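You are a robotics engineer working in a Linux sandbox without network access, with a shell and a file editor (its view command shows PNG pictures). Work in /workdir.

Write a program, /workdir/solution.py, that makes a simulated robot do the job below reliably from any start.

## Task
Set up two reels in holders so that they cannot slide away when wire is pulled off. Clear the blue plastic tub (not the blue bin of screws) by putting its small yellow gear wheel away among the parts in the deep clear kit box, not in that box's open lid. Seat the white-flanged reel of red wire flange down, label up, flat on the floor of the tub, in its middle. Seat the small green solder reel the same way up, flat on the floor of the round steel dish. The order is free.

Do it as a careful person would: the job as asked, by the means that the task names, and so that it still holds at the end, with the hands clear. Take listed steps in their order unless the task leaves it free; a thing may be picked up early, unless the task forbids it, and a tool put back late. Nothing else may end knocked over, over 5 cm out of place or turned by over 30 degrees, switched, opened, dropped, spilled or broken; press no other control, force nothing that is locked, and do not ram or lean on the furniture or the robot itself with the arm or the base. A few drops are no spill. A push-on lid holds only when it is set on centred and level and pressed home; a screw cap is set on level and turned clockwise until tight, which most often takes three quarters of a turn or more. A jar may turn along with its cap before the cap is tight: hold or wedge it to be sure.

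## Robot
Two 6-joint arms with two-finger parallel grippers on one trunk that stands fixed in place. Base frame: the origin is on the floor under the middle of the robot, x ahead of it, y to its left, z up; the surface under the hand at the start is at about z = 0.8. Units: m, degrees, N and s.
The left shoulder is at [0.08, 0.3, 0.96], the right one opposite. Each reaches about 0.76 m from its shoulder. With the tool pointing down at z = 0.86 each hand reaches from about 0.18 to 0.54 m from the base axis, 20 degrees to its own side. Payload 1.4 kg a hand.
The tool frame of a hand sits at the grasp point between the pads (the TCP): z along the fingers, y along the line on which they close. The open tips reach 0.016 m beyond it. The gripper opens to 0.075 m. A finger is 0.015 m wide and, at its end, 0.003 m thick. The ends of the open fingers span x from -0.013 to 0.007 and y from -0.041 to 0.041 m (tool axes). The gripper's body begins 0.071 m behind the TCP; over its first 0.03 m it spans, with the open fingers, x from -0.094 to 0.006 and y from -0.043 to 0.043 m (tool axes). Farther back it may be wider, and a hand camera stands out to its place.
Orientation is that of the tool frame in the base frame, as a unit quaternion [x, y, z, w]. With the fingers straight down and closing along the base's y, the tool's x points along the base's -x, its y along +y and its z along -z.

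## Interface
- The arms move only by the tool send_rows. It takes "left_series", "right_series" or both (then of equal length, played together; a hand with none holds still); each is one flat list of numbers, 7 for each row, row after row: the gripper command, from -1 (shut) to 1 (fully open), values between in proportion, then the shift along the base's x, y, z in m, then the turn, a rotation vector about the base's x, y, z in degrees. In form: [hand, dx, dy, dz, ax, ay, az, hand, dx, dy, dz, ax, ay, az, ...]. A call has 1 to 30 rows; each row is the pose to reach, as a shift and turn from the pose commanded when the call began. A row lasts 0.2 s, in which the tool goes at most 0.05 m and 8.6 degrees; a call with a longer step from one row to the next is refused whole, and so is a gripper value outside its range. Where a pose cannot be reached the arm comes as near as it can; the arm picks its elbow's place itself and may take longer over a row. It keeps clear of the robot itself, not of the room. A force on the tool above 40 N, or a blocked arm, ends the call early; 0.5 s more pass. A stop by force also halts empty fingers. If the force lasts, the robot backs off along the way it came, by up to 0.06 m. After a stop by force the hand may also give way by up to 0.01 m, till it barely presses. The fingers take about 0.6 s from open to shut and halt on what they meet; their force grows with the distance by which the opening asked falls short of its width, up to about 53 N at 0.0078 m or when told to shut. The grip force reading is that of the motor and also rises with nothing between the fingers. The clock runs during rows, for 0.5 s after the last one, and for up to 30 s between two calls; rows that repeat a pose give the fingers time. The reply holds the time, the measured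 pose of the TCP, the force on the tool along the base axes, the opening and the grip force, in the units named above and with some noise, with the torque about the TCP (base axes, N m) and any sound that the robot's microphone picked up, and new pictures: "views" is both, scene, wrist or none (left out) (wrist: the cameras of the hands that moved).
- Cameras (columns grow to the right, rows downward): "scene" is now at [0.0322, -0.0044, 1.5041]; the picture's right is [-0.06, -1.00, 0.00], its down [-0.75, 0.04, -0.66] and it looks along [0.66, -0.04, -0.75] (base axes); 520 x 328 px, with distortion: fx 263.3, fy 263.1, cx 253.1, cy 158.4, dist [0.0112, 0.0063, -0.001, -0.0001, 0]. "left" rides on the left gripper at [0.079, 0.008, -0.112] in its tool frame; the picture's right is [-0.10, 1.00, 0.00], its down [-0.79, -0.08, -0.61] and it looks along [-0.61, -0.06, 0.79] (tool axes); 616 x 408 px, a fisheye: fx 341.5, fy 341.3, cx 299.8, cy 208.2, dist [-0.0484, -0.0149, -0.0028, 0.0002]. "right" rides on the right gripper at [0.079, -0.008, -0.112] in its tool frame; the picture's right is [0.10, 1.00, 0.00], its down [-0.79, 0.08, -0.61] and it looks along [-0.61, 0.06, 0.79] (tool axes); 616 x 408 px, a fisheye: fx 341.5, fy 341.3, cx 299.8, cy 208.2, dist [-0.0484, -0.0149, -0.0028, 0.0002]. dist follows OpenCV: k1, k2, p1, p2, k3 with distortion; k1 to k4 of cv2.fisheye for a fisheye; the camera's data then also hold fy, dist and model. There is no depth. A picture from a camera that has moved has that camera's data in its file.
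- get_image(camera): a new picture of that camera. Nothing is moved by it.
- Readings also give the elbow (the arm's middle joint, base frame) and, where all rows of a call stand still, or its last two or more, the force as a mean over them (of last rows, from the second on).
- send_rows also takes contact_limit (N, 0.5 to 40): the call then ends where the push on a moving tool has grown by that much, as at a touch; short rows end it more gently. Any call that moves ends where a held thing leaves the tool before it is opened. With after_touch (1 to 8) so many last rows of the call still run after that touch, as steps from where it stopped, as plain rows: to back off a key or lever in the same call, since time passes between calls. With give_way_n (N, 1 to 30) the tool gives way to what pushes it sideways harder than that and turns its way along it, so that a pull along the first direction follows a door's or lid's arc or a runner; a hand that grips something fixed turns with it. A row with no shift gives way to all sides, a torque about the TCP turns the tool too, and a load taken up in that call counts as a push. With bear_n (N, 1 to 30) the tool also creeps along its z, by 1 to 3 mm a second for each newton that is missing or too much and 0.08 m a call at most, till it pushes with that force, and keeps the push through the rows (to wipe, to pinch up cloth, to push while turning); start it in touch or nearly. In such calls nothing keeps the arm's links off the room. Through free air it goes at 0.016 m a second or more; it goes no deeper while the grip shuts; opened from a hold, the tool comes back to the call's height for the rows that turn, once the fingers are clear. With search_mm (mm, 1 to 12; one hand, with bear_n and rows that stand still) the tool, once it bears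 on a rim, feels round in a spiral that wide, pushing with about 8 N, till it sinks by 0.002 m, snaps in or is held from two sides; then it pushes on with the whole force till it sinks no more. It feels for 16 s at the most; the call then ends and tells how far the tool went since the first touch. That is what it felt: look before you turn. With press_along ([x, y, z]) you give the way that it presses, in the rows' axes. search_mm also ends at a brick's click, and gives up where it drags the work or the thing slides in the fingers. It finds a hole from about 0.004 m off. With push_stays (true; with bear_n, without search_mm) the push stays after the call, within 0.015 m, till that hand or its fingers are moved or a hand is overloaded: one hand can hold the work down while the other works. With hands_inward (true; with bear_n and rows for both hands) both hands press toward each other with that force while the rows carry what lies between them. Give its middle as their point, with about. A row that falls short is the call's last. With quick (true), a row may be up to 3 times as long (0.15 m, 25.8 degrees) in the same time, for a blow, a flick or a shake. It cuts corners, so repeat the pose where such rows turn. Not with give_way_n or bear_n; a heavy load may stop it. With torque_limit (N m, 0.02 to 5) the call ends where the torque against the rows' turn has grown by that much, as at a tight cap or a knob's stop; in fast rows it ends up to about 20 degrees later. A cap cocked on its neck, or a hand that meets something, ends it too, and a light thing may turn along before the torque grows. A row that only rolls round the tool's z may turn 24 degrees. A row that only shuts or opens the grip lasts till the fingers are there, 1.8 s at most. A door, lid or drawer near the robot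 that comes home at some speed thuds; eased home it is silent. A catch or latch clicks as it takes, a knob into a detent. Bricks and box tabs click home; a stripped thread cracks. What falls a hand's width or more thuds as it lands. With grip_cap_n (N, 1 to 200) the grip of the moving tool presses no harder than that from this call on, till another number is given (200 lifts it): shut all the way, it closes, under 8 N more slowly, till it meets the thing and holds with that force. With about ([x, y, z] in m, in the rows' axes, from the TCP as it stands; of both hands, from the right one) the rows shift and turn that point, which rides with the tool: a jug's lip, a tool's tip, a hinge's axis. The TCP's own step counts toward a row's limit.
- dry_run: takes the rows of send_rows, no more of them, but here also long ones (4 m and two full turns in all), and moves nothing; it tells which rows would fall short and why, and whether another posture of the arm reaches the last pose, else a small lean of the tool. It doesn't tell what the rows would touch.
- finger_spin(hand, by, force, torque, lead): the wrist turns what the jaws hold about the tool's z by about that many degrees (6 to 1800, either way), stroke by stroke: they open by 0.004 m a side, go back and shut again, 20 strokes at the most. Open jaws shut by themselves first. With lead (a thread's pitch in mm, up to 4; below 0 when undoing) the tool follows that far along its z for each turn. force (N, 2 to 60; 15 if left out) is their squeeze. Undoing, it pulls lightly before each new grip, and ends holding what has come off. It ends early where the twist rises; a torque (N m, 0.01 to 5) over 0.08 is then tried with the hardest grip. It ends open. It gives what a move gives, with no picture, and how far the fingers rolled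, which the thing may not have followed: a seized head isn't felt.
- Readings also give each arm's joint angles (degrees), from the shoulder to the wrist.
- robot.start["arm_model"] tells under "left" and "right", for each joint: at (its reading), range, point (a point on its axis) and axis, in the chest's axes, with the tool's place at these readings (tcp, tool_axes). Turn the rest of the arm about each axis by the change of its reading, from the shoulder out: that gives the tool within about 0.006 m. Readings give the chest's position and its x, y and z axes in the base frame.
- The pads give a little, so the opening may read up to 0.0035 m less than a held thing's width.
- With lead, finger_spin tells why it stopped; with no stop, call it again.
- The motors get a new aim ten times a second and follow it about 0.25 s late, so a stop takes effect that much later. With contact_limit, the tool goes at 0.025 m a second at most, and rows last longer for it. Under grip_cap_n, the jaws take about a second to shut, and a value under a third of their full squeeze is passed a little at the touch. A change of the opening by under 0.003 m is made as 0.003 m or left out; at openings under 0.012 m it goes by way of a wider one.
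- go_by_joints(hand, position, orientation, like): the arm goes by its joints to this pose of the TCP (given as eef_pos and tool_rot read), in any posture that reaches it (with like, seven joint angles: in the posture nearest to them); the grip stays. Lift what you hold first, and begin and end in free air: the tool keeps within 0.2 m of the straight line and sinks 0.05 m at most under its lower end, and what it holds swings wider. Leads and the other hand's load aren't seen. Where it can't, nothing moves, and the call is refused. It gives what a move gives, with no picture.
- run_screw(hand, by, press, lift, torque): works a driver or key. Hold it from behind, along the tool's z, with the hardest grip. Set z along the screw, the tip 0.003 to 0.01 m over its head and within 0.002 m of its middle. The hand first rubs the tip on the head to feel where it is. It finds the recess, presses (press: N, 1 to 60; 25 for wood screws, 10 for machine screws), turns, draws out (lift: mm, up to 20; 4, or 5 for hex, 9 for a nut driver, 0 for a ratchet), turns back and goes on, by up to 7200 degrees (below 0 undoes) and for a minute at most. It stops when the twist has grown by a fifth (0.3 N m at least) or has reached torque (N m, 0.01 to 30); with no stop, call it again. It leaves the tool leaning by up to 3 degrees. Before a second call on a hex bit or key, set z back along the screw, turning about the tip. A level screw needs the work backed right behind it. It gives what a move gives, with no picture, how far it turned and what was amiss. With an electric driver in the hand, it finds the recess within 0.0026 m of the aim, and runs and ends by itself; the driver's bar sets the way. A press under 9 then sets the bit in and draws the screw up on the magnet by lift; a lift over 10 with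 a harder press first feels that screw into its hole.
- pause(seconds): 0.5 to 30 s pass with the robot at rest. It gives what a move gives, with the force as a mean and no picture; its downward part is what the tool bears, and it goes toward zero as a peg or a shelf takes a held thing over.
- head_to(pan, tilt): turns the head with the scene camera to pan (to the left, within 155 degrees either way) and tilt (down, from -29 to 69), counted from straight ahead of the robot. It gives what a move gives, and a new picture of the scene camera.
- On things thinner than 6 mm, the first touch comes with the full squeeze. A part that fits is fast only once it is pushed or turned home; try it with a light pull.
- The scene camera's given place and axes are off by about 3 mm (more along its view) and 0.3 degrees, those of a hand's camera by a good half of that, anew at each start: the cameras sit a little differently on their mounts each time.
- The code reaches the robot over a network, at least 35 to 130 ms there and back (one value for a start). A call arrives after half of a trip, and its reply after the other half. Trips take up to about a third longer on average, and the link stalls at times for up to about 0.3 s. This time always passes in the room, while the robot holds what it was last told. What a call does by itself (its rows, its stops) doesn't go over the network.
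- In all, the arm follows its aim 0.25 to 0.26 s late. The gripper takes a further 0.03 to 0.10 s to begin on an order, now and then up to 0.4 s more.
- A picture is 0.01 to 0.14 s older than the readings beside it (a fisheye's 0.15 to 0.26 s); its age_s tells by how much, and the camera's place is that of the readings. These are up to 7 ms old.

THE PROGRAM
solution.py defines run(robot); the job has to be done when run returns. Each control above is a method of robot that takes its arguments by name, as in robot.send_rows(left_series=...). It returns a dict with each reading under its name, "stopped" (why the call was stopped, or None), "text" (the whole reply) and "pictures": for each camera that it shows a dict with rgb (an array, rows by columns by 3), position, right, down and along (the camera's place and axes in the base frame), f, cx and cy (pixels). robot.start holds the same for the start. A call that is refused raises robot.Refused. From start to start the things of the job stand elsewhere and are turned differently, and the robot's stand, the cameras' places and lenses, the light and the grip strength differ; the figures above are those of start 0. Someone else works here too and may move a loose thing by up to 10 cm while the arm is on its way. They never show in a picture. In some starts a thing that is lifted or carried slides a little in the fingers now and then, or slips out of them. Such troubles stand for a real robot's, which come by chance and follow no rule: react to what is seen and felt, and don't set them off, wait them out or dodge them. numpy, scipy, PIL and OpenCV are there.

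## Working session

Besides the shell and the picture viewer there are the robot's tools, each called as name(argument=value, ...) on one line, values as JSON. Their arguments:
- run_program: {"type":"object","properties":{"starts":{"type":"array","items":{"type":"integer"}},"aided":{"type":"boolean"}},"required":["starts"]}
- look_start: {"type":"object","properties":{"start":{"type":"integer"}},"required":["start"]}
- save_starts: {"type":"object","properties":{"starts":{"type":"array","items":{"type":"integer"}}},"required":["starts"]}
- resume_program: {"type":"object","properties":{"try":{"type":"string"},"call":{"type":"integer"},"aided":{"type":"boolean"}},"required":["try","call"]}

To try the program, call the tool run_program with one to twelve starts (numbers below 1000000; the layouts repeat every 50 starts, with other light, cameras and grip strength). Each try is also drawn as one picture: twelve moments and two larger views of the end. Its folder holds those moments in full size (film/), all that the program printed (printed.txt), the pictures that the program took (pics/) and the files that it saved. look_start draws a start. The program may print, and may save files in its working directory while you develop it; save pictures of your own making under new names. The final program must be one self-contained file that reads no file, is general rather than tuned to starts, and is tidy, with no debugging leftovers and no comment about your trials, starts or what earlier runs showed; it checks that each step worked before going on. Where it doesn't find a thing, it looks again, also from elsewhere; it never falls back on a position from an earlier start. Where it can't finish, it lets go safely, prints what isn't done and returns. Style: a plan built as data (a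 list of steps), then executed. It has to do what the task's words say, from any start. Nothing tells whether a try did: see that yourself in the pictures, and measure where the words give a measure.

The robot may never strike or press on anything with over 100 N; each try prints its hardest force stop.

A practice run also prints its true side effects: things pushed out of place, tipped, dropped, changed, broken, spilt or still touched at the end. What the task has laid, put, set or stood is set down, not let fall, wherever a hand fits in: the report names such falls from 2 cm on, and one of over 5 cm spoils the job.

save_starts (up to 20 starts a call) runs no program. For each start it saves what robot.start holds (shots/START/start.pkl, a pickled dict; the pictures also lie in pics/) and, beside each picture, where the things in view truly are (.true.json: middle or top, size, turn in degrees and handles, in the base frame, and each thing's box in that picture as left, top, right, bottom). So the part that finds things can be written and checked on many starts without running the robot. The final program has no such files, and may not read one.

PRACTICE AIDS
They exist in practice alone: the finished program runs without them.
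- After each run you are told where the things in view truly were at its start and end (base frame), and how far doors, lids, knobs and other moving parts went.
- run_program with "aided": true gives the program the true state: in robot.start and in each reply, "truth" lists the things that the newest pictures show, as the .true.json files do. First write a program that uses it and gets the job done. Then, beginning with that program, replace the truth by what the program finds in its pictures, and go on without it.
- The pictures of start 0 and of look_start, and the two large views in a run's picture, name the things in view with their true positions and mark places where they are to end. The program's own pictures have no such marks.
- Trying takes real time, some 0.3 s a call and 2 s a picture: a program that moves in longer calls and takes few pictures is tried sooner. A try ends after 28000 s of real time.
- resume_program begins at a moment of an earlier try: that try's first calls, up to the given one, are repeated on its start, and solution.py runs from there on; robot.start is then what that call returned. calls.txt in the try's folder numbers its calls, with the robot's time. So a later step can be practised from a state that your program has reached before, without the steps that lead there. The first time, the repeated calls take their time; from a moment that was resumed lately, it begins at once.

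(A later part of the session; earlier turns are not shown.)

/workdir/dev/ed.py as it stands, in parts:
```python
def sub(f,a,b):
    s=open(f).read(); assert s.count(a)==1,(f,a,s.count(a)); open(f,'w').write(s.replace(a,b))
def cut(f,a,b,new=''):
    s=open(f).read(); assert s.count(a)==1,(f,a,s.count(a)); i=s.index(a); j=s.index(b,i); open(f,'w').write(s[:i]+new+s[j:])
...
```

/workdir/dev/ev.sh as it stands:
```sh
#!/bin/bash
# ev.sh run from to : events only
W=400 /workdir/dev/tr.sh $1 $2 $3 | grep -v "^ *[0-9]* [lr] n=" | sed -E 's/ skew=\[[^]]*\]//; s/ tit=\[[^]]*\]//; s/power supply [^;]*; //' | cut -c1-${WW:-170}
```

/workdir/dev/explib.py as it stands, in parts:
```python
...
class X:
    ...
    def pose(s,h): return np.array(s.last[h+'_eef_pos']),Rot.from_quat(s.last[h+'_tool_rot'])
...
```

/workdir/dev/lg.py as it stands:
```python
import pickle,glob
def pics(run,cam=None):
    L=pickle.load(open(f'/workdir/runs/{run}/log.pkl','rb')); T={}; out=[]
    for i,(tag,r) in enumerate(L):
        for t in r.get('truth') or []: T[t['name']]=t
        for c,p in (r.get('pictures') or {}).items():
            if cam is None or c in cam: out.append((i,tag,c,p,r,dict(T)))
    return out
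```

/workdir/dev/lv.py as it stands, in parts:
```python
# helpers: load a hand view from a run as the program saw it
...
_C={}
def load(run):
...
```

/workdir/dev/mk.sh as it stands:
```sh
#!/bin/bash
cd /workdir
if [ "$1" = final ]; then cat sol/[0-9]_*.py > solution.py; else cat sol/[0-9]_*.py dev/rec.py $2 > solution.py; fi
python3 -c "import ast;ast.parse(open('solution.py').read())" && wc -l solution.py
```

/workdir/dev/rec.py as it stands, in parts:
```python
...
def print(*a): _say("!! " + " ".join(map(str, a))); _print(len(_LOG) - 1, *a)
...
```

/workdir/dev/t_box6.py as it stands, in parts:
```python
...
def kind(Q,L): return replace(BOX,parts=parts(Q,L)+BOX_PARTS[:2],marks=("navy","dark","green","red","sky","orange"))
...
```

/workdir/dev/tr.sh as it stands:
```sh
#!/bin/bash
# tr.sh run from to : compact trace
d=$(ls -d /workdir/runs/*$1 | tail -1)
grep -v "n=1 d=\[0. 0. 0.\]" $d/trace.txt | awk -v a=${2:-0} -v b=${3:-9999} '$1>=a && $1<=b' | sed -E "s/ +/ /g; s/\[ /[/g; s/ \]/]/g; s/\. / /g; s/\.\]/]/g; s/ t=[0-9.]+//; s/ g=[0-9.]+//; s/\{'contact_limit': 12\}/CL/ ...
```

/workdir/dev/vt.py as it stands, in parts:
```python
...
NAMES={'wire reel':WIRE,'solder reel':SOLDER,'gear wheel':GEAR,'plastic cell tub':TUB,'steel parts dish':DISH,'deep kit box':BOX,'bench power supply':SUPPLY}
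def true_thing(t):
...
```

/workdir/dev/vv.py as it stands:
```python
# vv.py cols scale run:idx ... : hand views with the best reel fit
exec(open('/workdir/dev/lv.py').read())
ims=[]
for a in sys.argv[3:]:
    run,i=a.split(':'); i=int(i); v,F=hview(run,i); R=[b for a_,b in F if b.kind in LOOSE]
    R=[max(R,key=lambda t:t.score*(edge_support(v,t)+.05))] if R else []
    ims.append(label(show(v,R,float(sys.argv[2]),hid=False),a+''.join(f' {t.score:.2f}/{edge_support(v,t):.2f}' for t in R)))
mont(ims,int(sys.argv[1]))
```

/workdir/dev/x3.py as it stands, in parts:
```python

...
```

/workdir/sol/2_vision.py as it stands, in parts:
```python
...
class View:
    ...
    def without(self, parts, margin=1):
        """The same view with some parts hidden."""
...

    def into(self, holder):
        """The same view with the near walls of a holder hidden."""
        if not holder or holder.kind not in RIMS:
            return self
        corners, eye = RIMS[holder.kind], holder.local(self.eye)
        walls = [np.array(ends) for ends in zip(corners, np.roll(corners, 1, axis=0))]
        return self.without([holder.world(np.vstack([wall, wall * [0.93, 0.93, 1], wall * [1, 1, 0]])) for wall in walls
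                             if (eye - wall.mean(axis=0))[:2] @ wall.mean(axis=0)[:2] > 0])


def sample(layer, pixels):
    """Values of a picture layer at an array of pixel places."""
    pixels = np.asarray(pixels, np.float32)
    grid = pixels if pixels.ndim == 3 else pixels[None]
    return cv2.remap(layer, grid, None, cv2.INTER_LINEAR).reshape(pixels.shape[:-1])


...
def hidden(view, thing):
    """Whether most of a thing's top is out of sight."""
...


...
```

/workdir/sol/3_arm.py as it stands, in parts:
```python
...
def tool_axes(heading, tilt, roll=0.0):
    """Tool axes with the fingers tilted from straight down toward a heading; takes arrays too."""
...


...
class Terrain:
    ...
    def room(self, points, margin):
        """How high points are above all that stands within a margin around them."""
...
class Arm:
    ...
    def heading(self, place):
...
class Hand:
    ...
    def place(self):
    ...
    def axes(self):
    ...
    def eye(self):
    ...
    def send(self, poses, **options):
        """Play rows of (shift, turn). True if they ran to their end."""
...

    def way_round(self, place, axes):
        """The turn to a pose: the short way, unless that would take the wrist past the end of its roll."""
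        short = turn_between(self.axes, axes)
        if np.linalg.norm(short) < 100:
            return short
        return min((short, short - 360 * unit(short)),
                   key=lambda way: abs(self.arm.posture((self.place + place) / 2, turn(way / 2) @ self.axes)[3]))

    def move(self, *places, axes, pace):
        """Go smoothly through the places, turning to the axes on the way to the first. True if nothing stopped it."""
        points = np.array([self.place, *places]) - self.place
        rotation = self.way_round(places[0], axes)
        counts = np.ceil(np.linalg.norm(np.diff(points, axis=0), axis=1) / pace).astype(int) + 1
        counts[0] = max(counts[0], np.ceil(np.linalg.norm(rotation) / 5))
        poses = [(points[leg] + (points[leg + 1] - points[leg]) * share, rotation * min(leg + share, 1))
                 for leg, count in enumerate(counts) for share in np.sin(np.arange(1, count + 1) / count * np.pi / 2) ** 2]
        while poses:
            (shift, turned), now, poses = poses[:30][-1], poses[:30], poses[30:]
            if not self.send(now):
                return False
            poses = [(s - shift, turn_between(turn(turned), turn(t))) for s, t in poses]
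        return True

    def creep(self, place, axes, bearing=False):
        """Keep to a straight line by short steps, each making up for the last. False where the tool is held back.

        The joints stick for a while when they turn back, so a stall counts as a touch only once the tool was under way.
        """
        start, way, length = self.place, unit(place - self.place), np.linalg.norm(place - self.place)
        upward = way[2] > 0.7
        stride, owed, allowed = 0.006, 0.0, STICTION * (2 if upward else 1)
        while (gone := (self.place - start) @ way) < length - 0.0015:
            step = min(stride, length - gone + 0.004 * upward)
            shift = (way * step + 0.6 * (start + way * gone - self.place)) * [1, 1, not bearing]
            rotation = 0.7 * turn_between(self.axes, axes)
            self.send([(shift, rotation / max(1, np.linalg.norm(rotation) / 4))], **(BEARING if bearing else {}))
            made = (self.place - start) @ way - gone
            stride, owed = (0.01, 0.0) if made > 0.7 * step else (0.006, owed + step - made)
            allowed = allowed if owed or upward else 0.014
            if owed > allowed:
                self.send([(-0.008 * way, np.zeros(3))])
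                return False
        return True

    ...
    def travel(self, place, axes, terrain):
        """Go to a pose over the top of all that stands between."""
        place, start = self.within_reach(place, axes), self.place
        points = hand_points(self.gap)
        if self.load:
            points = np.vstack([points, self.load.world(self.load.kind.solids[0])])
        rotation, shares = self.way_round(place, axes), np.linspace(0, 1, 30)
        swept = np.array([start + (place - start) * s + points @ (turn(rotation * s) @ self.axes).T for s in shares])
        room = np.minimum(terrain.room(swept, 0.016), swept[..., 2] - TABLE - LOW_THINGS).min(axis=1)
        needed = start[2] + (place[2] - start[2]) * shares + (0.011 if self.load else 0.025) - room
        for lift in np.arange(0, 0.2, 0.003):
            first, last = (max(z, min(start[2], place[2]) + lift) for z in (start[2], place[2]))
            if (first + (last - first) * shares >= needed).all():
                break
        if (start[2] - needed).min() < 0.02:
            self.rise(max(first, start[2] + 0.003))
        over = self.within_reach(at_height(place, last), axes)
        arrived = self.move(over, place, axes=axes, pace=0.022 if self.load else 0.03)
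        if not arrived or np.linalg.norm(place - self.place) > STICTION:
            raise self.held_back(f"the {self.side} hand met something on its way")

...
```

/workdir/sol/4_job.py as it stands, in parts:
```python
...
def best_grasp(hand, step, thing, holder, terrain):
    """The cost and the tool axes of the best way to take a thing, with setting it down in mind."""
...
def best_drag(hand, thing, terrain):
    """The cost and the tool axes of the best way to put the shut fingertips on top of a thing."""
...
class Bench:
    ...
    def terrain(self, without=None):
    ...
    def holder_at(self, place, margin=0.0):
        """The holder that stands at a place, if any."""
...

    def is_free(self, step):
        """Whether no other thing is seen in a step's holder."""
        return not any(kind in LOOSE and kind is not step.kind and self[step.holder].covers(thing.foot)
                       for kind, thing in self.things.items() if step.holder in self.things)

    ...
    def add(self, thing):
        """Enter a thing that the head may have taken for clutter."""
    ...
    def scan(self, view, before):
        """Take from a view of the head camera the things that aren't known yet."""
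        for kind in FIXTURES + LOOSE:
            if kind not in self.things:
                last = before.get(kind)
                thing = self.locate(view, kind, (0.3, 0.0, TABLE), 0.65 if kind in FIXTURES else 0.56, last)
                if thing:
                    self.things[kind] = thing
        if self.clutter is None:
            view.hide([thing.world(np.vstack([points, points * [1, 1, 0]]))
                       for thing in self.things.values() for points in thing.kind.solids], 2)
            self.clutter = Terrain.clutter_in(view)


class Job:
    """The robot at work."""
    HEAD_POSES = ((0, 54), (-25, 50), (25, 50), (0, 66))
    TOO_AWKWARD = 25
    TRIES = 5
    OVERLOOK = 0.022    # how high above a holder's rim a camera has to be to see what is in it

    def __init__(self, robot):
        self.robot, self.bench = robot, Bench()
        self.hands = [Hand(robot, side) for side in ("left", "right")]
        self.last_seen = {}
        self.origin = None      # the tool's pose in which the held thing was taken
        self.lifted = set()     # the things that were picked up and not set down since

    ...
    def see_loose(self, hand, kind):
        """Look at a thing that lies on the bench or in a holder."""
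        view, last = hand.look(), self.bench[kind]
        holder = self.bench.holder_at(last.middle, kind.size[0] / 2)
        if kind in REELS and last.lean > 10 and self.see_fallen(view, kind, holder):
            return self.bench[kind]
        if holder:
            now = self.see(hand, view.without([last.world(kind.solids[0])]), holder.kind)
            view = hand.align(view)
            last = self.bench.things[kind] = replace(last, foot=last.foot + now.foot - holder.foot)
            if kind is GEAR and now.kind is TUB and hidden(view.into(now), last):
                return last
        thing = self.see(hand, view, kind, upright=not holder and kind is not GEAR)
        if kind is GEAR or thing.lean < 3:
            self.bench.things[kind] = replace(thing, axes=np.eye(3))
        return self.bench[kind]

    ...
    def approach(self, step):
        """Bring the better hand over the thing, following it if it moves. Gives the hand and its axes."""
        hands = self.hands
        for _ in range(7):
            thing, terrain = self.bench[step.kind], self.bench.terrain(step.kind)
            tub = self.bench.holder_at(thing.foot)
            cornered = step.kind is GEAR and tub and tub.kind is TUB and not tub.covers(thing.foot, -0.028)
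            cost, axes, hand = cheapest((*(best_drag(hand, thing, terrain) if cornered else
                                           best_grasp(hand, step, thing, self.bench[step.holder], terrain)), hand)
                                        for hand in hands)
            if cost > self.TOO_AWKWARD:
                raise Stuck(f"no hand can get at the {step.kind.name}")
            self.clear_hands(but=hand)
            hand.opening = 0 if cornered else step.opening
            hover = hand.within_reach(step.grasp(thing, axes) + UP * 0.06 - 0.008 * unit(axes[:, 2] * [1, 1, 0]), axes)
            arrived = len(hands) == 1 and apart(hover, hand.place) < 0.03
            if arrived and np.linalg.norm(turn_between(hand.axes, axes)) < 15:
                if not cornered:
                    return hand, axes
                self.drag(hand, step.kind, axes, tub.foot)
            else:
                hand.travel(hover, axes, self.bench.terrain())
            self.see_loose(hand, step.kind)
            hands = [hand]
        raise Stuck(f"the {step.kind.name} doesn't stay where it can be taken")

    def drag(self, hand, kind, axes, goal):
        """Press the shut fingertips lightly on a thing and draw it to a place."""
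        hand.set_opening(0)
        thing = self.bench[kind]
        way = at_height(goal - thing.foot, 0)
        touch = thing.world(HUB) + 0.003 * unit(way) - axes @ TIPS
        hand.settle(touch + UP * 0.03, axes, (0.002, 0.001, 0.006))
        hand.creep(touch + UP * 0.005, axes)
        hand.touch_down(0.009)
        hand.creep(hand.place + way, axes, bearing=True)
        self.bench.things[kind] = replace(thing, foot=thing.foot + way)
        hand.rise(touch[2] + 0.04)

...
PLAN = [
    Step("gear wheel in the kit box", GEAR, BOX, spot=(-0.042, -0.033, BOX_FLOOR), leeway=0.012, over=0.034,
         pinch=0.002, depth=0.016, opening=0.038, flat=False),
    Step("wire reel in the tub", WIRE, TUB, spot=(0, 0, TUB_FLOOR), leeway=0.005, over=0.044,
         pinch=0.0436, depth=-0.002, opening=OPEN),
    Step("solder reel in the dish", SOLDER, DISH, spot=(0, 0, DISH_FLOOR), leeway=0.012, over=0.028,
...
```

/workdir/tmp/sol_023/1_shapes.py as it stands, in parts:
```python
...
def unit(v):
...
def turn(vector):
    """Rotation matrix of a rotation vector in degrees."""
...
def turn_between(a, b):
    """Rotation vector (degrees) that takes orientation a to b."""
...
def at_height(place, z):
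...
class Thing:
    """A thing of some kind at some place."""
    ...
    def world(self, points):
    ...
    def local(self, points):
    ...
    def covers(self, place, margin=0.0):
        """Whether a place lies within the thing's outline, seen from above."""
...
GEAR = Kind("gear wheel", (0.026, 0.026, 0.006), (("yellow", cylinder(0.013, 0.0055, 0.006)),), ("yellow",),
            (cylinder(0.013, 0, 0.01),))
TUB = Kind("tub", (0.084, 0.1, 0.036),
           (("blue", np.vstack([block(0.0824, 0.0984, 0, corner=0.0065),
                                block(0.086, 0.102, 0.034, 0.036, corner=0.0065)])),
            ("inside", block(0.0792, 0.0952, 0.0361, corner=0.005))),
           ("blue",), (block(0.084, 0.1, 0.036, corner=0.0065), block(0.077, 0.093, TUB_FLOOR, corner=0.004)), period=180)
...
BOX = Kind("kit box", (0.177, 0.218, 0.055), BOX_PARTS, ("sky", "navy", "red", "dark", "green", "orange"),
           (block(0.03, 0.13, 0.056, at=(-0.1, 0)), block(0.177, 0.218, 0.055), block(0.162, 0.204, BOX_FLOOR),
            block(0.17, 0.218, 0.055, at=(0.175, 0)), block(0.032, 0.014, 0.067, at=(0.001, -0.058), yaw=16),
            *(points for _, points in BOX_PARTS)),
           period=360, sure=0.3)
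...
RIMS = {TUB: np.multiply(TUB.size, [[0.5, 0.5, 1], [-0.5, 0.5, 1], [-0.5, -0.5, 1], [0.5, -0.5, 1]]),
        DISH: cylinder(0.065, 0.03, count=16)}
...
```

```bash
cd /workdir && WW=150 dev/ev.sh 029_start50 39 135 | head -70; cat dev/tt.py
```

```text
 39 !! DROP share 0.37, foot [555 -88.6 886.8]
 41 !! gear wheel in the kit box, try 1: dropped
 50 SURVEY kit box [716.7 -84.7 800] 0.70; tub [479.9 -74.6 800.3] 0.81; dish [501 145 800] 0.56; wire reel [367.4 -241.6 800] 0.75; solder reel [331 
 50 == search
 50 == peek
 53 see tub s=0.98/0.95 at=[481.2 -73 804.2] moved=[1.2 1.7 3.9]
 53 == search
 53 == peek
 55 == peek
 57 == peek
 59 == peek
 63 see dish s=0.69/0.00 at=[500 152 800] moved=[-1 7 0]
 63 == peek
 63 == peek
 66 == peek
 71 == peek
 75 == peek
 77 == peek
 81 == peek
 89 !! gear wheel in the kit box, try 2: the gear wheel is nowhere to be seen
 95 SURVEY kit box [716.3 -84.5 800] 0.68; tub [476.8 -74 804.2] 0.80; dish [501 145 800] 0.62; wire reel [367.5 -241.5 800] 0.76; solder reel [330.8 
 95 == search
 95 == peek
 99 == search
 99 == peek
102 == approach
102 best_grasp left cost=25.9 head=-89 tilt=51 roll=-0
102 best_grasp right cost=24.6 head=90 tilt=29 roll=-0
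105 see gear wheel s=0.87/0.90 at=[540.5 -85.2 804.3] moved=[6.8 -2.5 9.6] lean=4.6
105 best_grasp right cost=7.3 head=4 tilt=20 roll=0
109 !! gear wheel in the kit box, try 3: the gear wheel doesn't show in the right hand's camera
119 SURVEY kit box [715.6 -85 800] 0.68; tub [477.7 -74.1 804.2] 0.79; dish [501 145 800] 0.58; wire reel [367.3 -241.5 800] 0.77; solder reel [330.8 
119 == search
119 == peek
123 == search
123 == peek
126 == approach
126 best_grasp left cost=21.8 head=-79 tilt=41 roll=-0
126 best_grasp right cost=23.4 head=80 tilt=34 roll=-0
131 see gear wheel s=0.64/0.39 at=[538.1 -86.3 794.9] moved=[5.4 -5.6 0.1] lean=0.5
131 best_grasp left cost=44.7 head=-9 tilt=40 roll=0
131 !! gear wheel in the kit box, try 4: no hand can get at the gear wheel
exec(open('/workdir/dev/lv.py').read())
L=load(sys.argv[1])
for i,(n,k,r,ex) in enumerate(L):
    if n=='get_image' and int(sys.argv[2])<=i<=int(sys.argv[3]):
        t=truth(r); print(i,[(k.name[:4],t[k]['centre']) for k in REELS if k in t])
```

```bash
cd /workdir && WW=150 dev/ev.sh 029_start83 36 116 | head -60
```

```text
 36 !! DROP share 0.18, foot [471.4 -136.4 884.8]
 38 !! gear wheel in the kit box, try 1: dropped
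 45 SURVEY kit box [668.1 -131.8 800] 0.73; tub [433.3 -119.1 801.3] 0.86; dish [493 119 800] 0.49; wire reel [436.4 -243.3 800] 0.89; solder reel [31
 45 == search
 45 == peek
 48 == approach
 48 best_grasp left cost=15.0 head=-19 tilt=40 roll=-0
 48 best_grasp right cost=8.5 head=-0 tilt=10 roll=-0
 51 see gear wheel s=0.81/0.58 at=[499.9 -136.2 800.3] moved=[-9.8 -2.5 1.7] lean=0.5
 51 best_grasp right cost=2.3 head=0 tilt=10 roll=0
 51 == straddle
 56 see gear wheel s=0.61/0.55 at=[500.5 -136.4 800.3] moved=[0.6 -0.3 -0] lean=0.3
 63 !! gear wheel in the kit box, try 2: the gear wheel doesn't show in the right hand's camera
 79 SURVEY kit box [667.8 -131.6 800] 0.74; tub [433.3 -119.3 801.3] 0.86; dish [493 119 800] 0.50; wire reel [436.3 -243.6 800] 0.87; solder reel [31
 79 == search
 79 == peek
 82 == approach
 82 best_grasp left cost=14.9 head=-19 tilt=40 roll=-0
 82 best_grasp right cost=12.5 head=0 tilt=40 roll=-0
 85 !! gear wheel in the kit box, try 3: the gear wheel doesn't show in the right hand's camera
 95 SURVEY kit box [668.5 -131.9 800] 0.73; tub [433.5 -119.1 801.3] 0.89; dish [493 119 800] 0.49; wire reel [436.2 -243.3 800] 0.89; solder reel [31
 95 == search
 95 == peek
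 98 == approach
 98 best_grasp left cost=15.8 head=-19 tilt=40 roll=-0
 98 best_grasp right cost=13.9 head=-30 tilt=20 roll=-0
102 see gear wheel s=0.61/0.47 at=[499.7 -134.1 799.7] moved=[-10.1 -0.3 1.7] lean=0.2
102 best_grasp right cost=9.9 head=-19 tilt=10 roll=0
102 == straddle
109 see gear wheel s=0.62/0.52 at=[497.9 -133.4 800.5] moved=[-1.9 0.7 0.8] lean=0.2
114 !! gear wheel in the kit box, try 4: the gear wheel doesn't show in the right hand's camera
```

```bash
cd /workdir && python3 dev/vv.py 3 0.75 029_start50:53 029_start50:99 029_start50:105 029_start50:109 029_start83:56 029_start83:63 029_start59:50 029_start59:54 029_start52:202 2>&1 | tail -3
```

```text
                                      ~~~~~^^^^^^^
  File "<string>", line 9, in hview
IndexError: list index out of range
```

```bash
cd /workdir && cat > /tmp/ls.py <<'E'
exec(open('/workdir/dev/lv.py').read())
for run,a,b in (('029_start50',41,135),('029_start83',38,116),('029_start59',39,95),('029_start52',174,262)):
    L=load(run); print(run,[i for i,(n,k,r,ex) in enumerate(L) if n=='get_image' and a<=i<=b])
E
python3 /tmp/ls.py
```

```text
029_start50 [53, 63, 66, 71, 75, 81, 89, 99, 102, 105, 109, 123, 126, 131]
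029_start83 [48, 51, 56, 63, 82, 85, 98, 102, 109, 114]
029_start59 [52, 55, 60, 64, 67, 71, 76, 83, 94]
029_start52 [185, 188, 196, 202, 223, 227, 232, 241, 257, 262]
```

```bash
cd /workdir && python3 dev/vv.py 3 0.75 029_start50:53 029_start50:99 029_start50:105 029_start50:109 029_start83:56 029_start83:63 029_start59:55 029_start59:60 029_start52:202 2>&1 | tail -3
```

```text
(no output)
```

View /workdir/tmp/m.png

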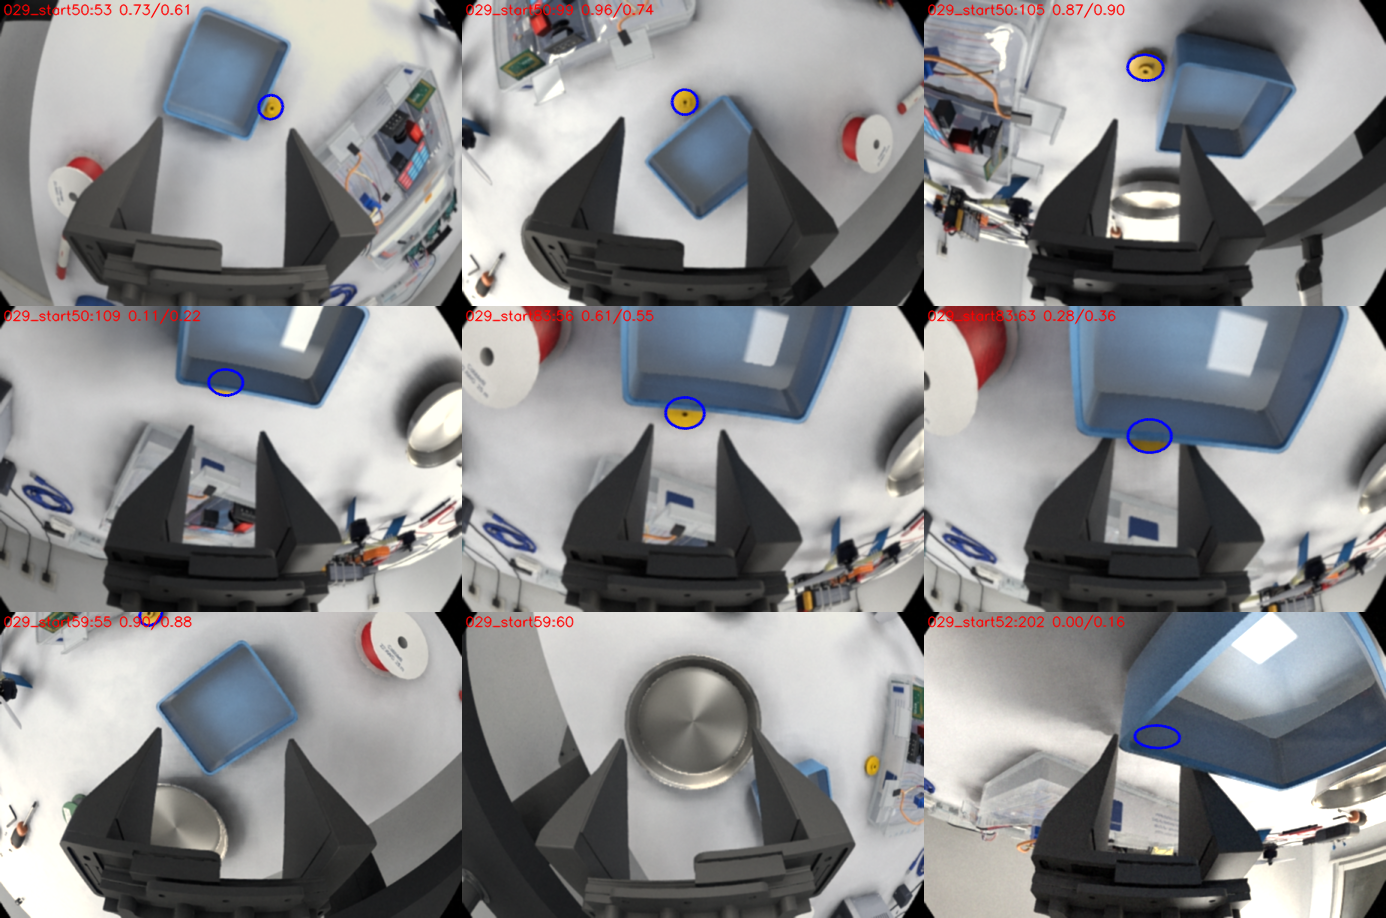

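```bash
cd /workdir && cat dev/slides.py; for p in 020 021 026 027; do python3 dev/slides.py $p; done 2>&1 | cut -c1-170 | head -50; W=150 dev/tr.sh 029_start50 50 60
```

```text
import sys,re,glob,numpy as np
np.set_printoptions(precision=1,suppress=True)
for d in sorted(sum([glob.glob(f'/workdir/runs/{p}*') for p in sys.argv[1:]],[])):
    try: T=open(d+'/trace.txt').read().split('\n')
    except: continue
    last=None; out=[]; hold=False
    for l in T:
        if '== pick' in l: last=None; hold=True
        if '== let_go' in l or 'slipped' in l:
            hold=False
            if 'slipped' in l: out.append('SLIP@'+l.split()[0])
        m=re.search(r'held s=\S+ top=\[([^\]]*)\] up=\[([^\]]*)\]',l)
        if m:
            v=np.array((m[1]+' '+m[2]).split(),float)
            if last is not None and abs(v-last).max()>2: out.append(f'slide@{l.split()[0]} {v-last}')
            last=v
        m=re.search(r' g=(\S+)',l)
        if m and hold and float(m[1])<20: out.append(f'g={m[1]}@{l.split()[0]}')
    if out: print(d.split('/')[-1],'; '.join(out))
020_start14 slide@42 [ 4.1 -0.4 -3.6 10.  -0.7 -1.1]; slide@53 [ 2.9  1.6 -2.6  7.3  5.1  0.6]; g=1.6@99; SLIP@100
020_start18 slide@40 [ 4.5 -0.2 -4.  11.2 -0.1 -1.2]
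020_start19 slide@44 [ 3.4  0.5 -2.3  8.1  1.9 -2.2]; slide@108 [ 2.3  0.3 -1.   0.  -0.5  0. ]
020_start20 slide@42 [ 4.3 -0.6 -3.9 10.2 -0.6 -1.2]; slide@55 [ 2.6  1.4 -2.2  6.7  3.3  0.4]; SLIP@171
020_start21 g=1.1@33
020_start22 slide@41 [ 5.  -0.2 -2.8 11.3 -0.6 -3.2]
020_start23 slide@40 [ 1.4  0.3 -2.   2.2  2.  -0.2]; slide@54 [ 0.3 -0.4 -0.4 -1.2 -2.6  0.1]; SLIP@163
020_start24 slide@43 [ 5.1 -0.5 -3.7 11.2  0.2 -2.2]; slide@52 [ 2.5  0.9 -2.   6.2  3.6 -0.1]
021_start25 slide@43 [ 2.2 -0.1 -2.4  5.   1.1 -2. ]; slide@182 [ 1.1  0.4 -4.7  3.4  0.4 -0.8]; slide@186 [-2.1 -0.3  5.9 -2.4 -0.2  0.5]
021_start26 slide@40 [ 3.9  0.1 -3.  11.7  0.  -2.2]
021_start27 slide@46 [ 3.4 -1.1 -2.6 10.  -2.2 -3.7]
021_start28 slide@44 [ 4.1 -0.7 -2.7 10.8  0.1 -2. ]
021_start29 slide@44 [ 4.6 -0.3 -3.5 11.3 -0.9 -3.3]
021_start30 slide@42 [ 3.2  1.4 -1.4  7.   4.8 -2. ]; SLIP@102; slide@231 [-2.7 -0.4  2.9  1.  -0.4 -0.6]
021_start31 slide@46 [ 5.1 -0.7 -4.  11.1 -0.3 -0.9]; slide@59 [ 0.  -0.2 -0.7 -2.8 -1.5  0. ]
021_start32 slide@42 [ 4.9 -0.2 -3.5 10.9  0.7 -3. ]; slide@157 [ 2.4  0.  -0.8  0.3 -0.3 -0.1]
026_start33 slide@41 [ 5.2  0.  -4.2 11.1  0.2 -2.1]
026_start34 slide@41 [ 4.1 -1.4 -2.1 10.6 -1.  -4.3]
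026_start35 slide@51 [ 1.4  0.6 -1.1  2.6  3.  -0.1]; slide@163 [ 2.7  0.   8.3 -0.4 -2.7  0.2]
026_start36 slide@40 [ 4.1 -0.1 -3.9 10.6 -1.3 -1.3]
026_start37 SLIP@175; SLIP@224
026_start38 slide@45 [ 1.8  1.6 -1.2  4.1  4.6 -1.6]; slide@177 [ 0.4  0.3 -2.4  3.   0.5 -0.7]; slide@181 [-0.9 -0.5  2.8 -2.4 -0.3  0.6]
026_start39 slide@45 [ 5.1 -0.8 -4.3 10.5 -0.6 -1.2]
 50 SURVEY power supply [562.4 -421.4 800] 0.86; kit box [716.7 -84.7 800] 0.70; tub [479.9 -74.6 800.3] 0.81; dish [501 145 800] 0.56; wire reel [367
 50 == search
 50 == peek
 51 r n=16 d=[224.2 318.6 -88.7] w=[22.5 20.5 -53.5] err=[-1.3 -2 6.5] at=[484.7 -104.8 933.3] F=[-5.9 -1.9 -1.3] gap=75.0 
 53 see tub s=0.98/0.95 at=[481.2 -73 804.2] moved=[1.2 1.7 3.9] skew=[2.2 -3 -2.4] tit=[6.6 0.1 98.2]
 53 == search
 53 == peek
 54 r n=30 d=[28.2 16.6 -5.2] w=[-13.9 -0.4 165.6] err=[-20.5 -12.2 4.3] at=[492.4 -100.4 932.4] F=[-0.6 -1.6 -0.3] gap=75.0 ['right hand out of reach
 55 r n=14 d=[7.4 4.4 -1.4] w=[-3.7 -0.1 43.8] err=[-9.2 -4.7 -0.4] at=[490.6 -100.7 930.6] F=[1.3 1 1] gap=75.0 ['right hand out of reach, approached
 55 == peek
 56 r n=30 d=[-25.2 21.9 -3.4] w=[-15.8 -2 167.6] err=[21.4 -21.4 1.4] at=[486.8 -100.2 928.6] F=[-6.8 -1.4 -1.8] gap=75.0 ['right hand out of reach, 
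 57 r n=9 d=[-3 2.6 -0.4] w=[-1.9 -0.2 19.8] err=[1.6 -1.6 -2.7] at=[485.4 -99.2 925.5] F=[2.1 0.1 1] gap=75.0 ['right hand out of reach, approached a
 57 == peek
 58 r n=30 d=[-22.2 29.6 1.2] w=[-17.5 -2.2 165.6] err=[16.8 -31 -6.3] at=[480 -100.6 920.4] F=[4.7 0.6 1] gap=75.0 ['right hand out of reach, approac
 59 r n=8 d=[-2.1 2.8 0.1] w=[-1.6 -0.2 15.5] err=[0.8 -1.9 0.3] at=[478.7 -99.7 920.8] F=[3.1 0.4 0.8] gap=75.0 ['right hand out of reach, approached
 59 == peek
 60 r n=16 d=[-218.8 -320.2 99.2] w=[-14.8 -16.2 20.6] err=[-1.8 -0.5 -0.3] at=[258.1 -420.4 1019.7] F=[-0.6 1.6 -1.8] gap=75.0 
```

```bash
cd /workdir && cat > /tmp/a.py <<'E'
exec(open('/workdir/dev/lv.py').read())
L=load('029_start50')
print(L[0][2]['arm_model']['right']['range'], L[0][2]['arm_model']['right']['at'])
for i in (51,54,55,56,57,58,59,60):
    r=L[i][2]; print(i,r['right_joint angles'],[ (k,str(r[k])[:150]) for k in r if 'reach' in k], np.round(Rotation.from_quat(r['right_tool_rot']).as_euler('ZYZ',degrees=True)))
E
python3 /tmp/a.py
```

```text
[[-148.0, 173.0], [-88.0, 118.0], [0.0, 0.0], [2.0, 175.0], [-88.0, 88.0], [2.0, 178.0], [-118.0, 118.0]] [-0.25, 26.76, 0.0, 93.31, 59.7, 90.29, -0.26]
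51 [13.2, 39.5, 0.0, 67.1, 68.8, 72.0, 90.6] [] [ 89. 161. 166.]
54 [14.0, 55.4, 0.0, 38.6, 86.7, 72.8, 69.5] [('right hand out of reach, approached as far as the arm can', 'row 10 (row 10: joint 4 at its end (1 is at the shoulder); short by 0.003 m and 5.0 degrees)')] [106. 163. 162.]
55 [14.1, 55.5, 0.0, 38.9, 86.7, 72.8, 68.5] [('right hand out of reach, approached as far as the arm can', 'row 1 (row 1: joint 4 at its end (1 is at the shoulder); short by 0.002 m and 5.0 degrees)')] [107. 163. 162.]
56 [14.6, 55.5, 0.0, 39.1, 86.7, 73.3, 65.5] [('right hand out of reach, approached as far as the arm can', 'row 5 (row 5: joint 4 at its end (1 is at the shoulder); short by 0.003 m and 5.0 degrees)')] [109. 163. 160.]
57 [15.0, 56.0, 0.0, 38.7, 86.7, 73.8, 63.1] [('right hand out of reach, approached as far as the arm can', 'row 2 (row 2: joint 4 at its end (1 is at the shoulder); short by 0.003 m and 6.0 degrees)')] [109. 164. 158.]
58 [15.1, 56.0, 0.0, 39.8, 86.7, 73.9, 60.9] [('right hand out of reach, approached as far as the arm can', 'row 4 (row 4: joint 4 at its end (1 is at the shoulder); short by 0.002 m and 3.0 degrees)')] [114. 164. 160.]
59 [15.5, 56.0, 0.0, 39.5, 86.8, 74.5, 58.9] [('right hand out of reach, approached as far as the arm can', 'row 2 (row 2: joint 4 at its end (1 is at the shoulder); short by 0.003 m and 5.0 degrees)')] [114. 164. 157.]
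60 [-31.4, -4.5, 0.0, 99.0, 79.1, 87.4, -9.4] [] [ -9. 173.  13.]
```

```bash
cd /workdir && cat dev/t_plan.py | head -30; cat dev/vt.py | head -40; cat dev/keys.py; python3 dev/keys.py 020 021 026 | head
```

```text
# t_plan.py a b [srcdir]
import sys
src=open('/workdir/dev/vt.py').read()
if len(sys.argv)>3: src=src.replace('/workdir/sol/',sys.argv[3]+'/')
exec(src)
class R: pass
for s in range(int(sys.argv[1]),int(sys.argv[2])):
    r=R(); r.start=pickle.load(open(f'/workdir/shots/{s}/start.pkl','rb')); j=Job(r); b=j.bench
    for h in j.hands: h.parked=True
    T={t['name']:t for c in('scene','left','right') for t in json.load(open(f'/workdir/shots/{s}/pics/000_{c}.true.json'))['things']}
    b.things={k:true_thing(T[n]) for n,k in NAMES.items() if n in T}
    out=f'{s:2d}'
    for st in PLAN:
        if st.kind not in b.things or st.holder not in b.things: out+=' | missing'; continue
        th,ho=b[st.kind],b[st.holder]; te=b.terrain(st.kind)
        c,A,h=min(((*best_grasp(h,st,th,ho,te),h) for h in j.hands),key=lambda o:o[0])
        p=st.grasp(th,A); load=replace(th,foot=(th.foot-p)@A,axes=A.T@th.axes); c2,B=best_release(h,st,ho,load,te)
        e=Rotation.from_matrix(A).as_euler('ZYZ',degrees=True); f=Rotation.from_matrix(B).as_euler('ZYZ',degrees=True)
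        out+=f' | {h.side[0]} {c:4.1f} h{e[0]-h.arm.heading(th.foot):4.0f} t{180-e[1]:3.0f} >{c2:4.1f} h{f[0]-h.arm.heading(ho.world(st.spot)):4.0f} t{180-f[1]:3.0f} r{f[2]:3.0f}'
        b.things[st.kind]=Thing(st.kind,ho.world(st.spot))
    print(out)
import sys,time,pickle,json,glob
sys.path.insert(0,'/workdir/dev')
exec(''.join(open(f).read() for f in sorted(glob.glob('/workdir/sol/[0-9]_*.py'))))
from lg import pics
np.set_printoptions(precision=1,suppress=True,linewidth=200)
NAMES={'wire reel':WIRE,'solder reel':SOLDER,'gear wheel':GEAR,'plastic cell tub':TUB,'steel parts dish':DISH,'deep kit box':BOX,'bench power supply':SUPPLY}
def true_thing(t):
    k=NAMES[t['name']]; yaw=t['yaw']+(180 if k is BOX else 90 if k is SUPPLY else 0)
    return Thing(k,np.array(t['centre'][:2]+[t['foot_top_z'][0]]),turn(UP*yaw))
def show(view,things,sc=2,crop=True,size=None,hid=True):
    im=np.clip(view.rgb[:,:,::-1]*200,0,255).astype(np.uint8)
    if hid: im[view.open==0]=im[view.open==0]//2+np.uint8([60,0,60])
    im=cv2.resize(im,None,fx=sc,fy=sc,interpolation=cv2.INTER_CUBIC); A=[]
    for th in things:
        if th is None: continue
        for pts,n,a,b in Outline(view,th).borders():
            uv=(view.project(pts)+.5)*sc-.5; A.append(uv)
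            for u in uv: cv2.circle(im,(int(u[0]*4),int(u[1]*4)),3,(0,255,255) if a!='yellow' else (255,0,0),-1,cv2.LINE_AA,2)
    if size:
        A=np.vstack(A) if A else np.array([[im.shape[1]/2,im.shape[0]/2]]); c=(A.min(0)+A.max(0))/2
        im=cv2.getRectSubPix(im,size,(float(int(c[0]))+.5*(1-size[0]%2),float(int(c[1]))+.5*(1-size[1]%2)))
    return im
def mont(ims,cols,f='/workdir/tmp/m.png'):
    ims=list(ims)
    while len(ims)%cols: ims.append(ims[0]*0)
    cv2.imwrite(f,np.vstack([np.hstack(ims[i:i+cols]) for i in range(0,len(ims),cols)]))
def label(im,s): cv2.putText(im,s,(3,14),0,.45,(0,0,255),1,cv2.LINE_AA); return im
def toolof(r,h): return np.array(r[h+'_eef_pos']),Rotation.from_quat(r[h+'_tool_rot']).as_matrix()
Kind.__repr__=lambda k:k.name
# keys.py PREFIX... : unusual reply keys (leaning, falling short, sounds)
import sys,glob,pickle,re,collections
for p in sys.argv[1:]:
  for d in sorted(glob.glob(f'/workdir/runs/{p}*')):
    try: L=pickle.load(open(d+'/log.pkl','rb'))
    except Exception: continue
    base=set(L[0][2]); c=collections.defaultdict(list)
    for i,(n,k,r,e) in enumerate(L):
        for key in r:
            if key not in base and not re.search('joints allow|truth|taken|stops so far',key): c[re.sub(r'[-\d.]+','#',key)].append((i,key))
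    for k,v in c.items():
        if not re.search('mean|bear|crept',k): print(d.split('/')[-1],len(v),[i for i,_ in v][:8],v[-1][1][:140])
020_start14 1 [100] stopped in row 1 (right hand)
020_start20 1 [171] stopped in row 5 (left hand)
020_start21 1 [52] right hand out of reach, approached as far as the arm can
020_start23 1 [163] stopped in row 10 (left hand)
021_start30 1 [102] stopped in row 5 (right hand)
026_start35 1 [53] right hand out of reach, approached as far as the arm can
026_start37 2 [175, 224] stopped in row 7 (left hand)
```

```bash
cd /workdir && cat > dev/t_gap.py <<'E'
# t_gap.py start... : cost of grasping / dragging a gear that lies between tub and box
exec(open('/workdir/dev/vt.py').read())
class R: pass
for s in map(int,sys.argv[1:]):
    r=R(); r.start=pickle.load(open(f'/workdir/shots/{s}/start.pkl','rb')); j=Job(r); b=j.bench
    for h in j.hands: h.parked=True
    T={t['name']:t for c in('scene','left','right') for t in json.load(open(f'/workdir/shots/{s}/pics/000_{c}.true.json'))['things']}
    b.things={k:true_thing(T[n]) for n,k in NAMES.items() if n in T}
    te=b.terrain(GEAR); print(s,b[TUB].foot*1000); print('     ',*[f'{x:11d}' for x in range(57,140,13)])
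    for y in (30,0,-15,-30,-60):
        out=f'{y:4d} '
        for x in range(57,140,13):
            g=Thing(GEAR,b[TUB].foot+[x/1000,y/1000,0])
            if te.room(g.foot,0)<-.01: out+='        ----'; continue
            c,A,h=min(((*best_grasp(h,PLAN[0],g,b[BOX],te),h) for h in j.hands),key=lambda o:o[0])
            e=Rotation.from_matrix(A).as_euler('ZYZ',degrees=True)
            d=min(best_drag(h,g,te)[0] for h in j.hands)
            out+=f' {c:3.0f}h{e[0]:3.0f}/{d:3.0f}'
        print(out)
E
python3 dev/t_gap.py 0 2 9 33
```

```text
0 [480. -80. 800.]
               57          70          83          96         109         122         135
  30   25h  8/  6   3h  2/  1   2h  6/  1   3h -9/  2   6h-28/  6  58h-33/ 51        ----
   0   17h -0/  6   3h -1/  1   3h -6/  1   5h-12/  5  59h-31/ 51        ----        ----
 -15   25h  3/  4   3h 13/  1   2h  2/  3   4h  7/  7        ----        ----        ----
 -30   15h -3/  4   2h 11/  1   2h 16/  2   4h 15/  5  57h 25/  9  55h 79/ 52        ----
 -60    2h-26/  1   2h-17/  0   2h  3/  1   3h  7/  4   6h 12/ 48        ----        ----
2 [530. -80. 800.]
               57          70          83          96         109         122         135
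  30   27h  5/ 16   8h 15/  3   3h  9/  2   5h  9/  3   8h -2/  7  61h-31/ 52        ----
   0   27h -2/ 18   6h  7/  3   4h  7/  2   6h  1/  5  60h-14/ 51        ----        ----
 -15   27h  1/ 14   6h  6/  2   3h 10/  3   4h 15/  7        ----        ----        ----
 -30   26h -0/  8   5h  9/  2   3h  9/  3   5h 14/  5  57h 23/  9  63h 58/ 52        ----
 -60    4h-33/  2   2h -3/  1   2h  6/  1   4h  6/  4   6h 15/ 48        ----        ----
9 [530. -30. 800.]
               57          70          83          96         109         122         135
  30   30h  5/ 12  12h  4/  4   5h 18/  3   5h-33/  4   9h -7/  8  60h-32/ 54        ----
   0   31h  2/ 19   9h  7/  3   5h  6/  3   6h  5/  6  60h-30/ 52        ----        ----
 -15   29h  1/ 17   9h  5/  3   4h 10/  4   5h 19/  7        ----        ----        ----
 -30   27h -1/ 14   7h  9/  3   3h 13/  3   5h 18/  5  57h 23/ 12  63h 57/ 53        ----
 -60    8h-23/  2   3h -4/  2   3h 11/  2   4h 15/  4   6h 15/ 48        ----        ----
33 [ 430. -130.  800.]
               57          70          83          96         109         122         135
  30   13h  5/  2   2h  9/  0   2h-11/  0   3h-17/  1   6h-22/  5  58h-34/ 51        ----
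   0   13h  2/  2   2h -9/  0   3h -9/  1   5h-15/  5  58h -5/ 51        ----        ----
 -15   13h -0/  3   2h  9/  1   2h  4/  2   4h 23/  7        ----        ----        ----
 -30    4h -2/  3   2h 13/  1   2h 12/  2   4h 12/  5  57h 21/ 16  56h 81/ 52        ----
 -60    2h-26/  1   2h-16/  0   2h -1/  1   3h -2/  3   6h  8/ 47        ----        ----
```

```bash
cd /workdir && rm -rf tmp/sol_030 && cp -r sol tmp/sol_030 && cat dev/ed.py && cat > /tmp/e.py <<'E'
exec(open('/workdir/dev/ed.py').read())
cut(A,'    def way_round(self','    def move(self','''    def turns(self, place, axes, shares):
        """The turns at shares of the way to a pose; they keep to the side of the wrist's easy pose."""
        easy = tool_axes(self.arm.heading((self.place + place) / 2), 30)
        start, end = turn_between(easy, self.axes), turn_between(easy, axes)
        return turn(start + np.outer(shares, end - start)) @ easy @ self.axes.T

''')
cut(A,'        rotation = self.way_round(places[0], axes)','        while poses:','''        way = self.turns(places[0], axes, np.linspace(0, 1, 9))
        sweep = sum(np.linalg.norm(turn_between(a, b)) for a, b in zip(way, way[1:]))
        counts = np.ceil(np.linalg.norm(np.diff(points, axis=0), axis=1) / pace).astype(int) + 1
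        counts[0] = max(counts[0], np.ceil(sweep / 4.5))
        legs = np.concatenate([leg + np.sin(np.arange(1, count + 1) / count * np.pi / 2) ** 2
                               for leg, count in enumerate(counts)])
        shifts = np.transpose([np.interp(legs, range(len(points)), values) for values in points.T])
        rotations = self.turns(places[0], axes, np.minimum(legs, 1))
''')
cut(A,'        while poses:','    def creep(self','''        shift, rotation = np.zeros(3), np.eye(3)
        for first in range(0, len(legs), 30):
            rows = slice(first, first + 30)
            if not self.send(list(zip(shifts[rows] - shift, turn_between(rotation, rotations[rows])))):
                return False
            shift, rotation = shifts[rows][-1], rotations[rows][-1]
        return True

''')
sub(A,'''        rotation, shares = self.way_round(place, axes), np.linspace(0, 1, 30)
        swept = np.array([start + (place - start) * s + points @ (turn(rotation * s) @ self.axes).T for s in shares])
''','''        shares = np.linspace(0, 1, 30)
        swept = np.array([start + (place - start) * share + points @ (rotation @ self.axes).T
                          for share, rotation in zip(shares, self.turns(place, axes, shares))])
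''')
cut(V,'    def into(self, holder):','def sample(','''    def into(self, holder, place=None):
        """The same view with those walls of a holder hidden that stand before a place, or else before its inside."""
        if not holder or holder.kind not in RIMS:
            return self
        corners, sight = RIMS[holder.kind], holder.local([self.eye, holder.foot if place is None else place])
        walls = [np.array(ends) for ends in zip(corners, np.roll(corners, 1, axis=0))]
        return self.without([holder.world(np.vstack([wall, wall * [0.93, 0.93, 1], wall * [1, 1, 0]])) for wall in walls
                             if np.prod((sight - wall.mean(axis=0))[:, :2] @ wall.mean(axis=0)[:2]) < 0])


''')
sub(J,'''    def is_free(self, step):''','''    def tub_near(self, thing, margin):
        """The tub, if the thing is the gear wheel and lies in it or within a margin around it."""
        tub = self.things.get(TUB)
        return tub if tub and thing.kind is GEAR and tub.covers(thing.foot, margin) else None

    def way_out(self, thing):
        """The shift that frees a gear wheel that lies too near a wall of the tub to be taken, or None."""
        tub = self.tub_near(thing, 0.024)
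        if not tub or tub.covers(thing.foot, -0.028):
            return None
        inward = at_height(tub.foot - thing.foot, 0)
        return inward if tub.covers(thing.foot) else -0.022 * unit(inward)

    def is_free(self, step):''')
sub(J,'''                if thing:
                    return self.bench.add(thing)
''','''                if thing:
                    self.bench.add(thing)
                    return self.see_loose(hand, kind) if self.bench.tub_near(thing, self.SHADE) else thing
''')
sub(J,'''    OVERLOOK = 0.022 ''','''    SHADE = 0.065       # how far behind it the tub may hide the gear wheel
    OVERLOOK = 0.022 ''')
sub(J,'''        holder = self.bench.holder_at(last.middle, kind.size[0] / 2)
''','''        holder = self.bench.tub_near(last, self.SHADE) or self.bench.holder_at(last.middle, kind.size[0] / 2)
''')
sub(J,'''            if kind is GEAR and now.kind is TUB and hidden(view.into(now), last):
                return last
''','''            if kind is GEAR and now.kind is TUB and hidden(view := view.into(now, last.foot), last):
                return last
''')
sub(J,'''            tub = self.bench.holder_at(thing.foot)
            cornered = step.kind is GEAR and tub and tub.kind is TUB and not tub.covers(thing.foot, -0.028)
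''','''            way = self.bench.way_out(thing)
            cornered = way is not None
''')
sub(J,'self.drag(hand, step.kind, axes, tub.foot)','self.drag(hand, step.kind, axes, way)')
sub(J,'''    def drag(self, hand, kind, axes, goal):
        """Press the shut fingertips lightly on a thing and draw it to a place."""''','''    def drag(self, hand, kind, axes, way):
        """Press the shut fingertips lightly on a thing and draw it some way."""''')
sub(J,'''        way = at_height(goal - thing.foot, 0)
''','')
E
python3 /tmp/e.py && sed -n '/def turns/,/def creep/p' sol/3_arm.py && dev/mk.sh dev dev/x3.py
```

```text
def sub(f,a,b):
    s=open(f).read(); assert s.count(a)==1,(f,a,s.count(a)); open(f,'w').write(s.replace(a,b))
def cut(f,a,b,new=''):
    s=open(f).read(); assert s.count(a)==1,(f,a,s.count(a)); i=s.index(a); j=s.index(b,i); open(f,'w').write(s[:i]+new+s[j:])
S,V,A,J,R=['/workdir/'+n for n in('sol/1_shapes.py','sol/2_vision.py','sol/3_arm.py','sol/4_job.py','dev/rec.py')]
    def turns(self, place, axes, shares):
        """The turns at shares of the way to a pose; they keep to the side of the wrist's easy pose."""
        easy = tool_axes(self.arm.heading((self.place + place) / 2), 30)
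        start, end = turn_between(easy, self.axes), turn_between(easy, axes)
        return turn(start + np.outer(shares, end - start)) @ easy @ self.axes.T

    def move(self, *places, axes, pace):
        """Go smoothly through the places, turning to the axes on the way to the first. True if nothing stopped it."""
        points = np.array([self.place, *places]) - self.place
        way = self.turns(places[0], axes, np.linspace(0, 1, 9))
        sweep = sum(np.linalg.norm(turn_between(a, b)) for a, b in zip(way, way[1:]))
        counts = np.ceil(np.linalg.norm(np.diff(points, axis=0), axis=1) / pace).astype(int) + 1
        counts[0] = max(counts[0], np.ceil(sweep / 4.5))
        legs = np.concatenate([leg + np.sin(np.arange(1, count + 1) / count * np.pi / 2) ** 2
                               for leg, count in enumerate(counts)])
        shifts = np.transpose([np.interp(legs, range(len(points)), values) for values in points.T])
        rotations = self.turns(places[0], axes, np.minimum(legs, 1))
        shift, rotation = np.zeros(3), np.eye(3)
        for first in range(0, len(legs), 30):
            rows = slice(first, first + 30)
            if not self.send(list(zip(shifts[rows] - shift, turn_between(rotation, rotations[rows])))):
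                return False
            shift, rotation = shifts[rows][-1], rotations[rows][-1]
        return True

    def creep(self, place, axes, bearing=False):
1695 solution.py
```

```bash
cd /workdir && cat > /tmp/e.py <<'E'
exec(open('/workdir/dev/ed.py').read())
sub(A,'np.ceil(sweep / 4.5)','np.ceil(sweep / 3.8)')
sub(J,'''                    return self.see_loose(hand, kind) if self.bench.tub_near(thing, self.SHADE) else thing
''','''                    if self.bench.tub_near(thing, self.SHADE):
                        self.see_loose(hand, kind)      # along with the tub, which may hide it from other sides
                    return
''')
E
python3 /tmp/e.py && dev/mk.sh dev dev/x3.py
```

```text
1697 solution.py
```

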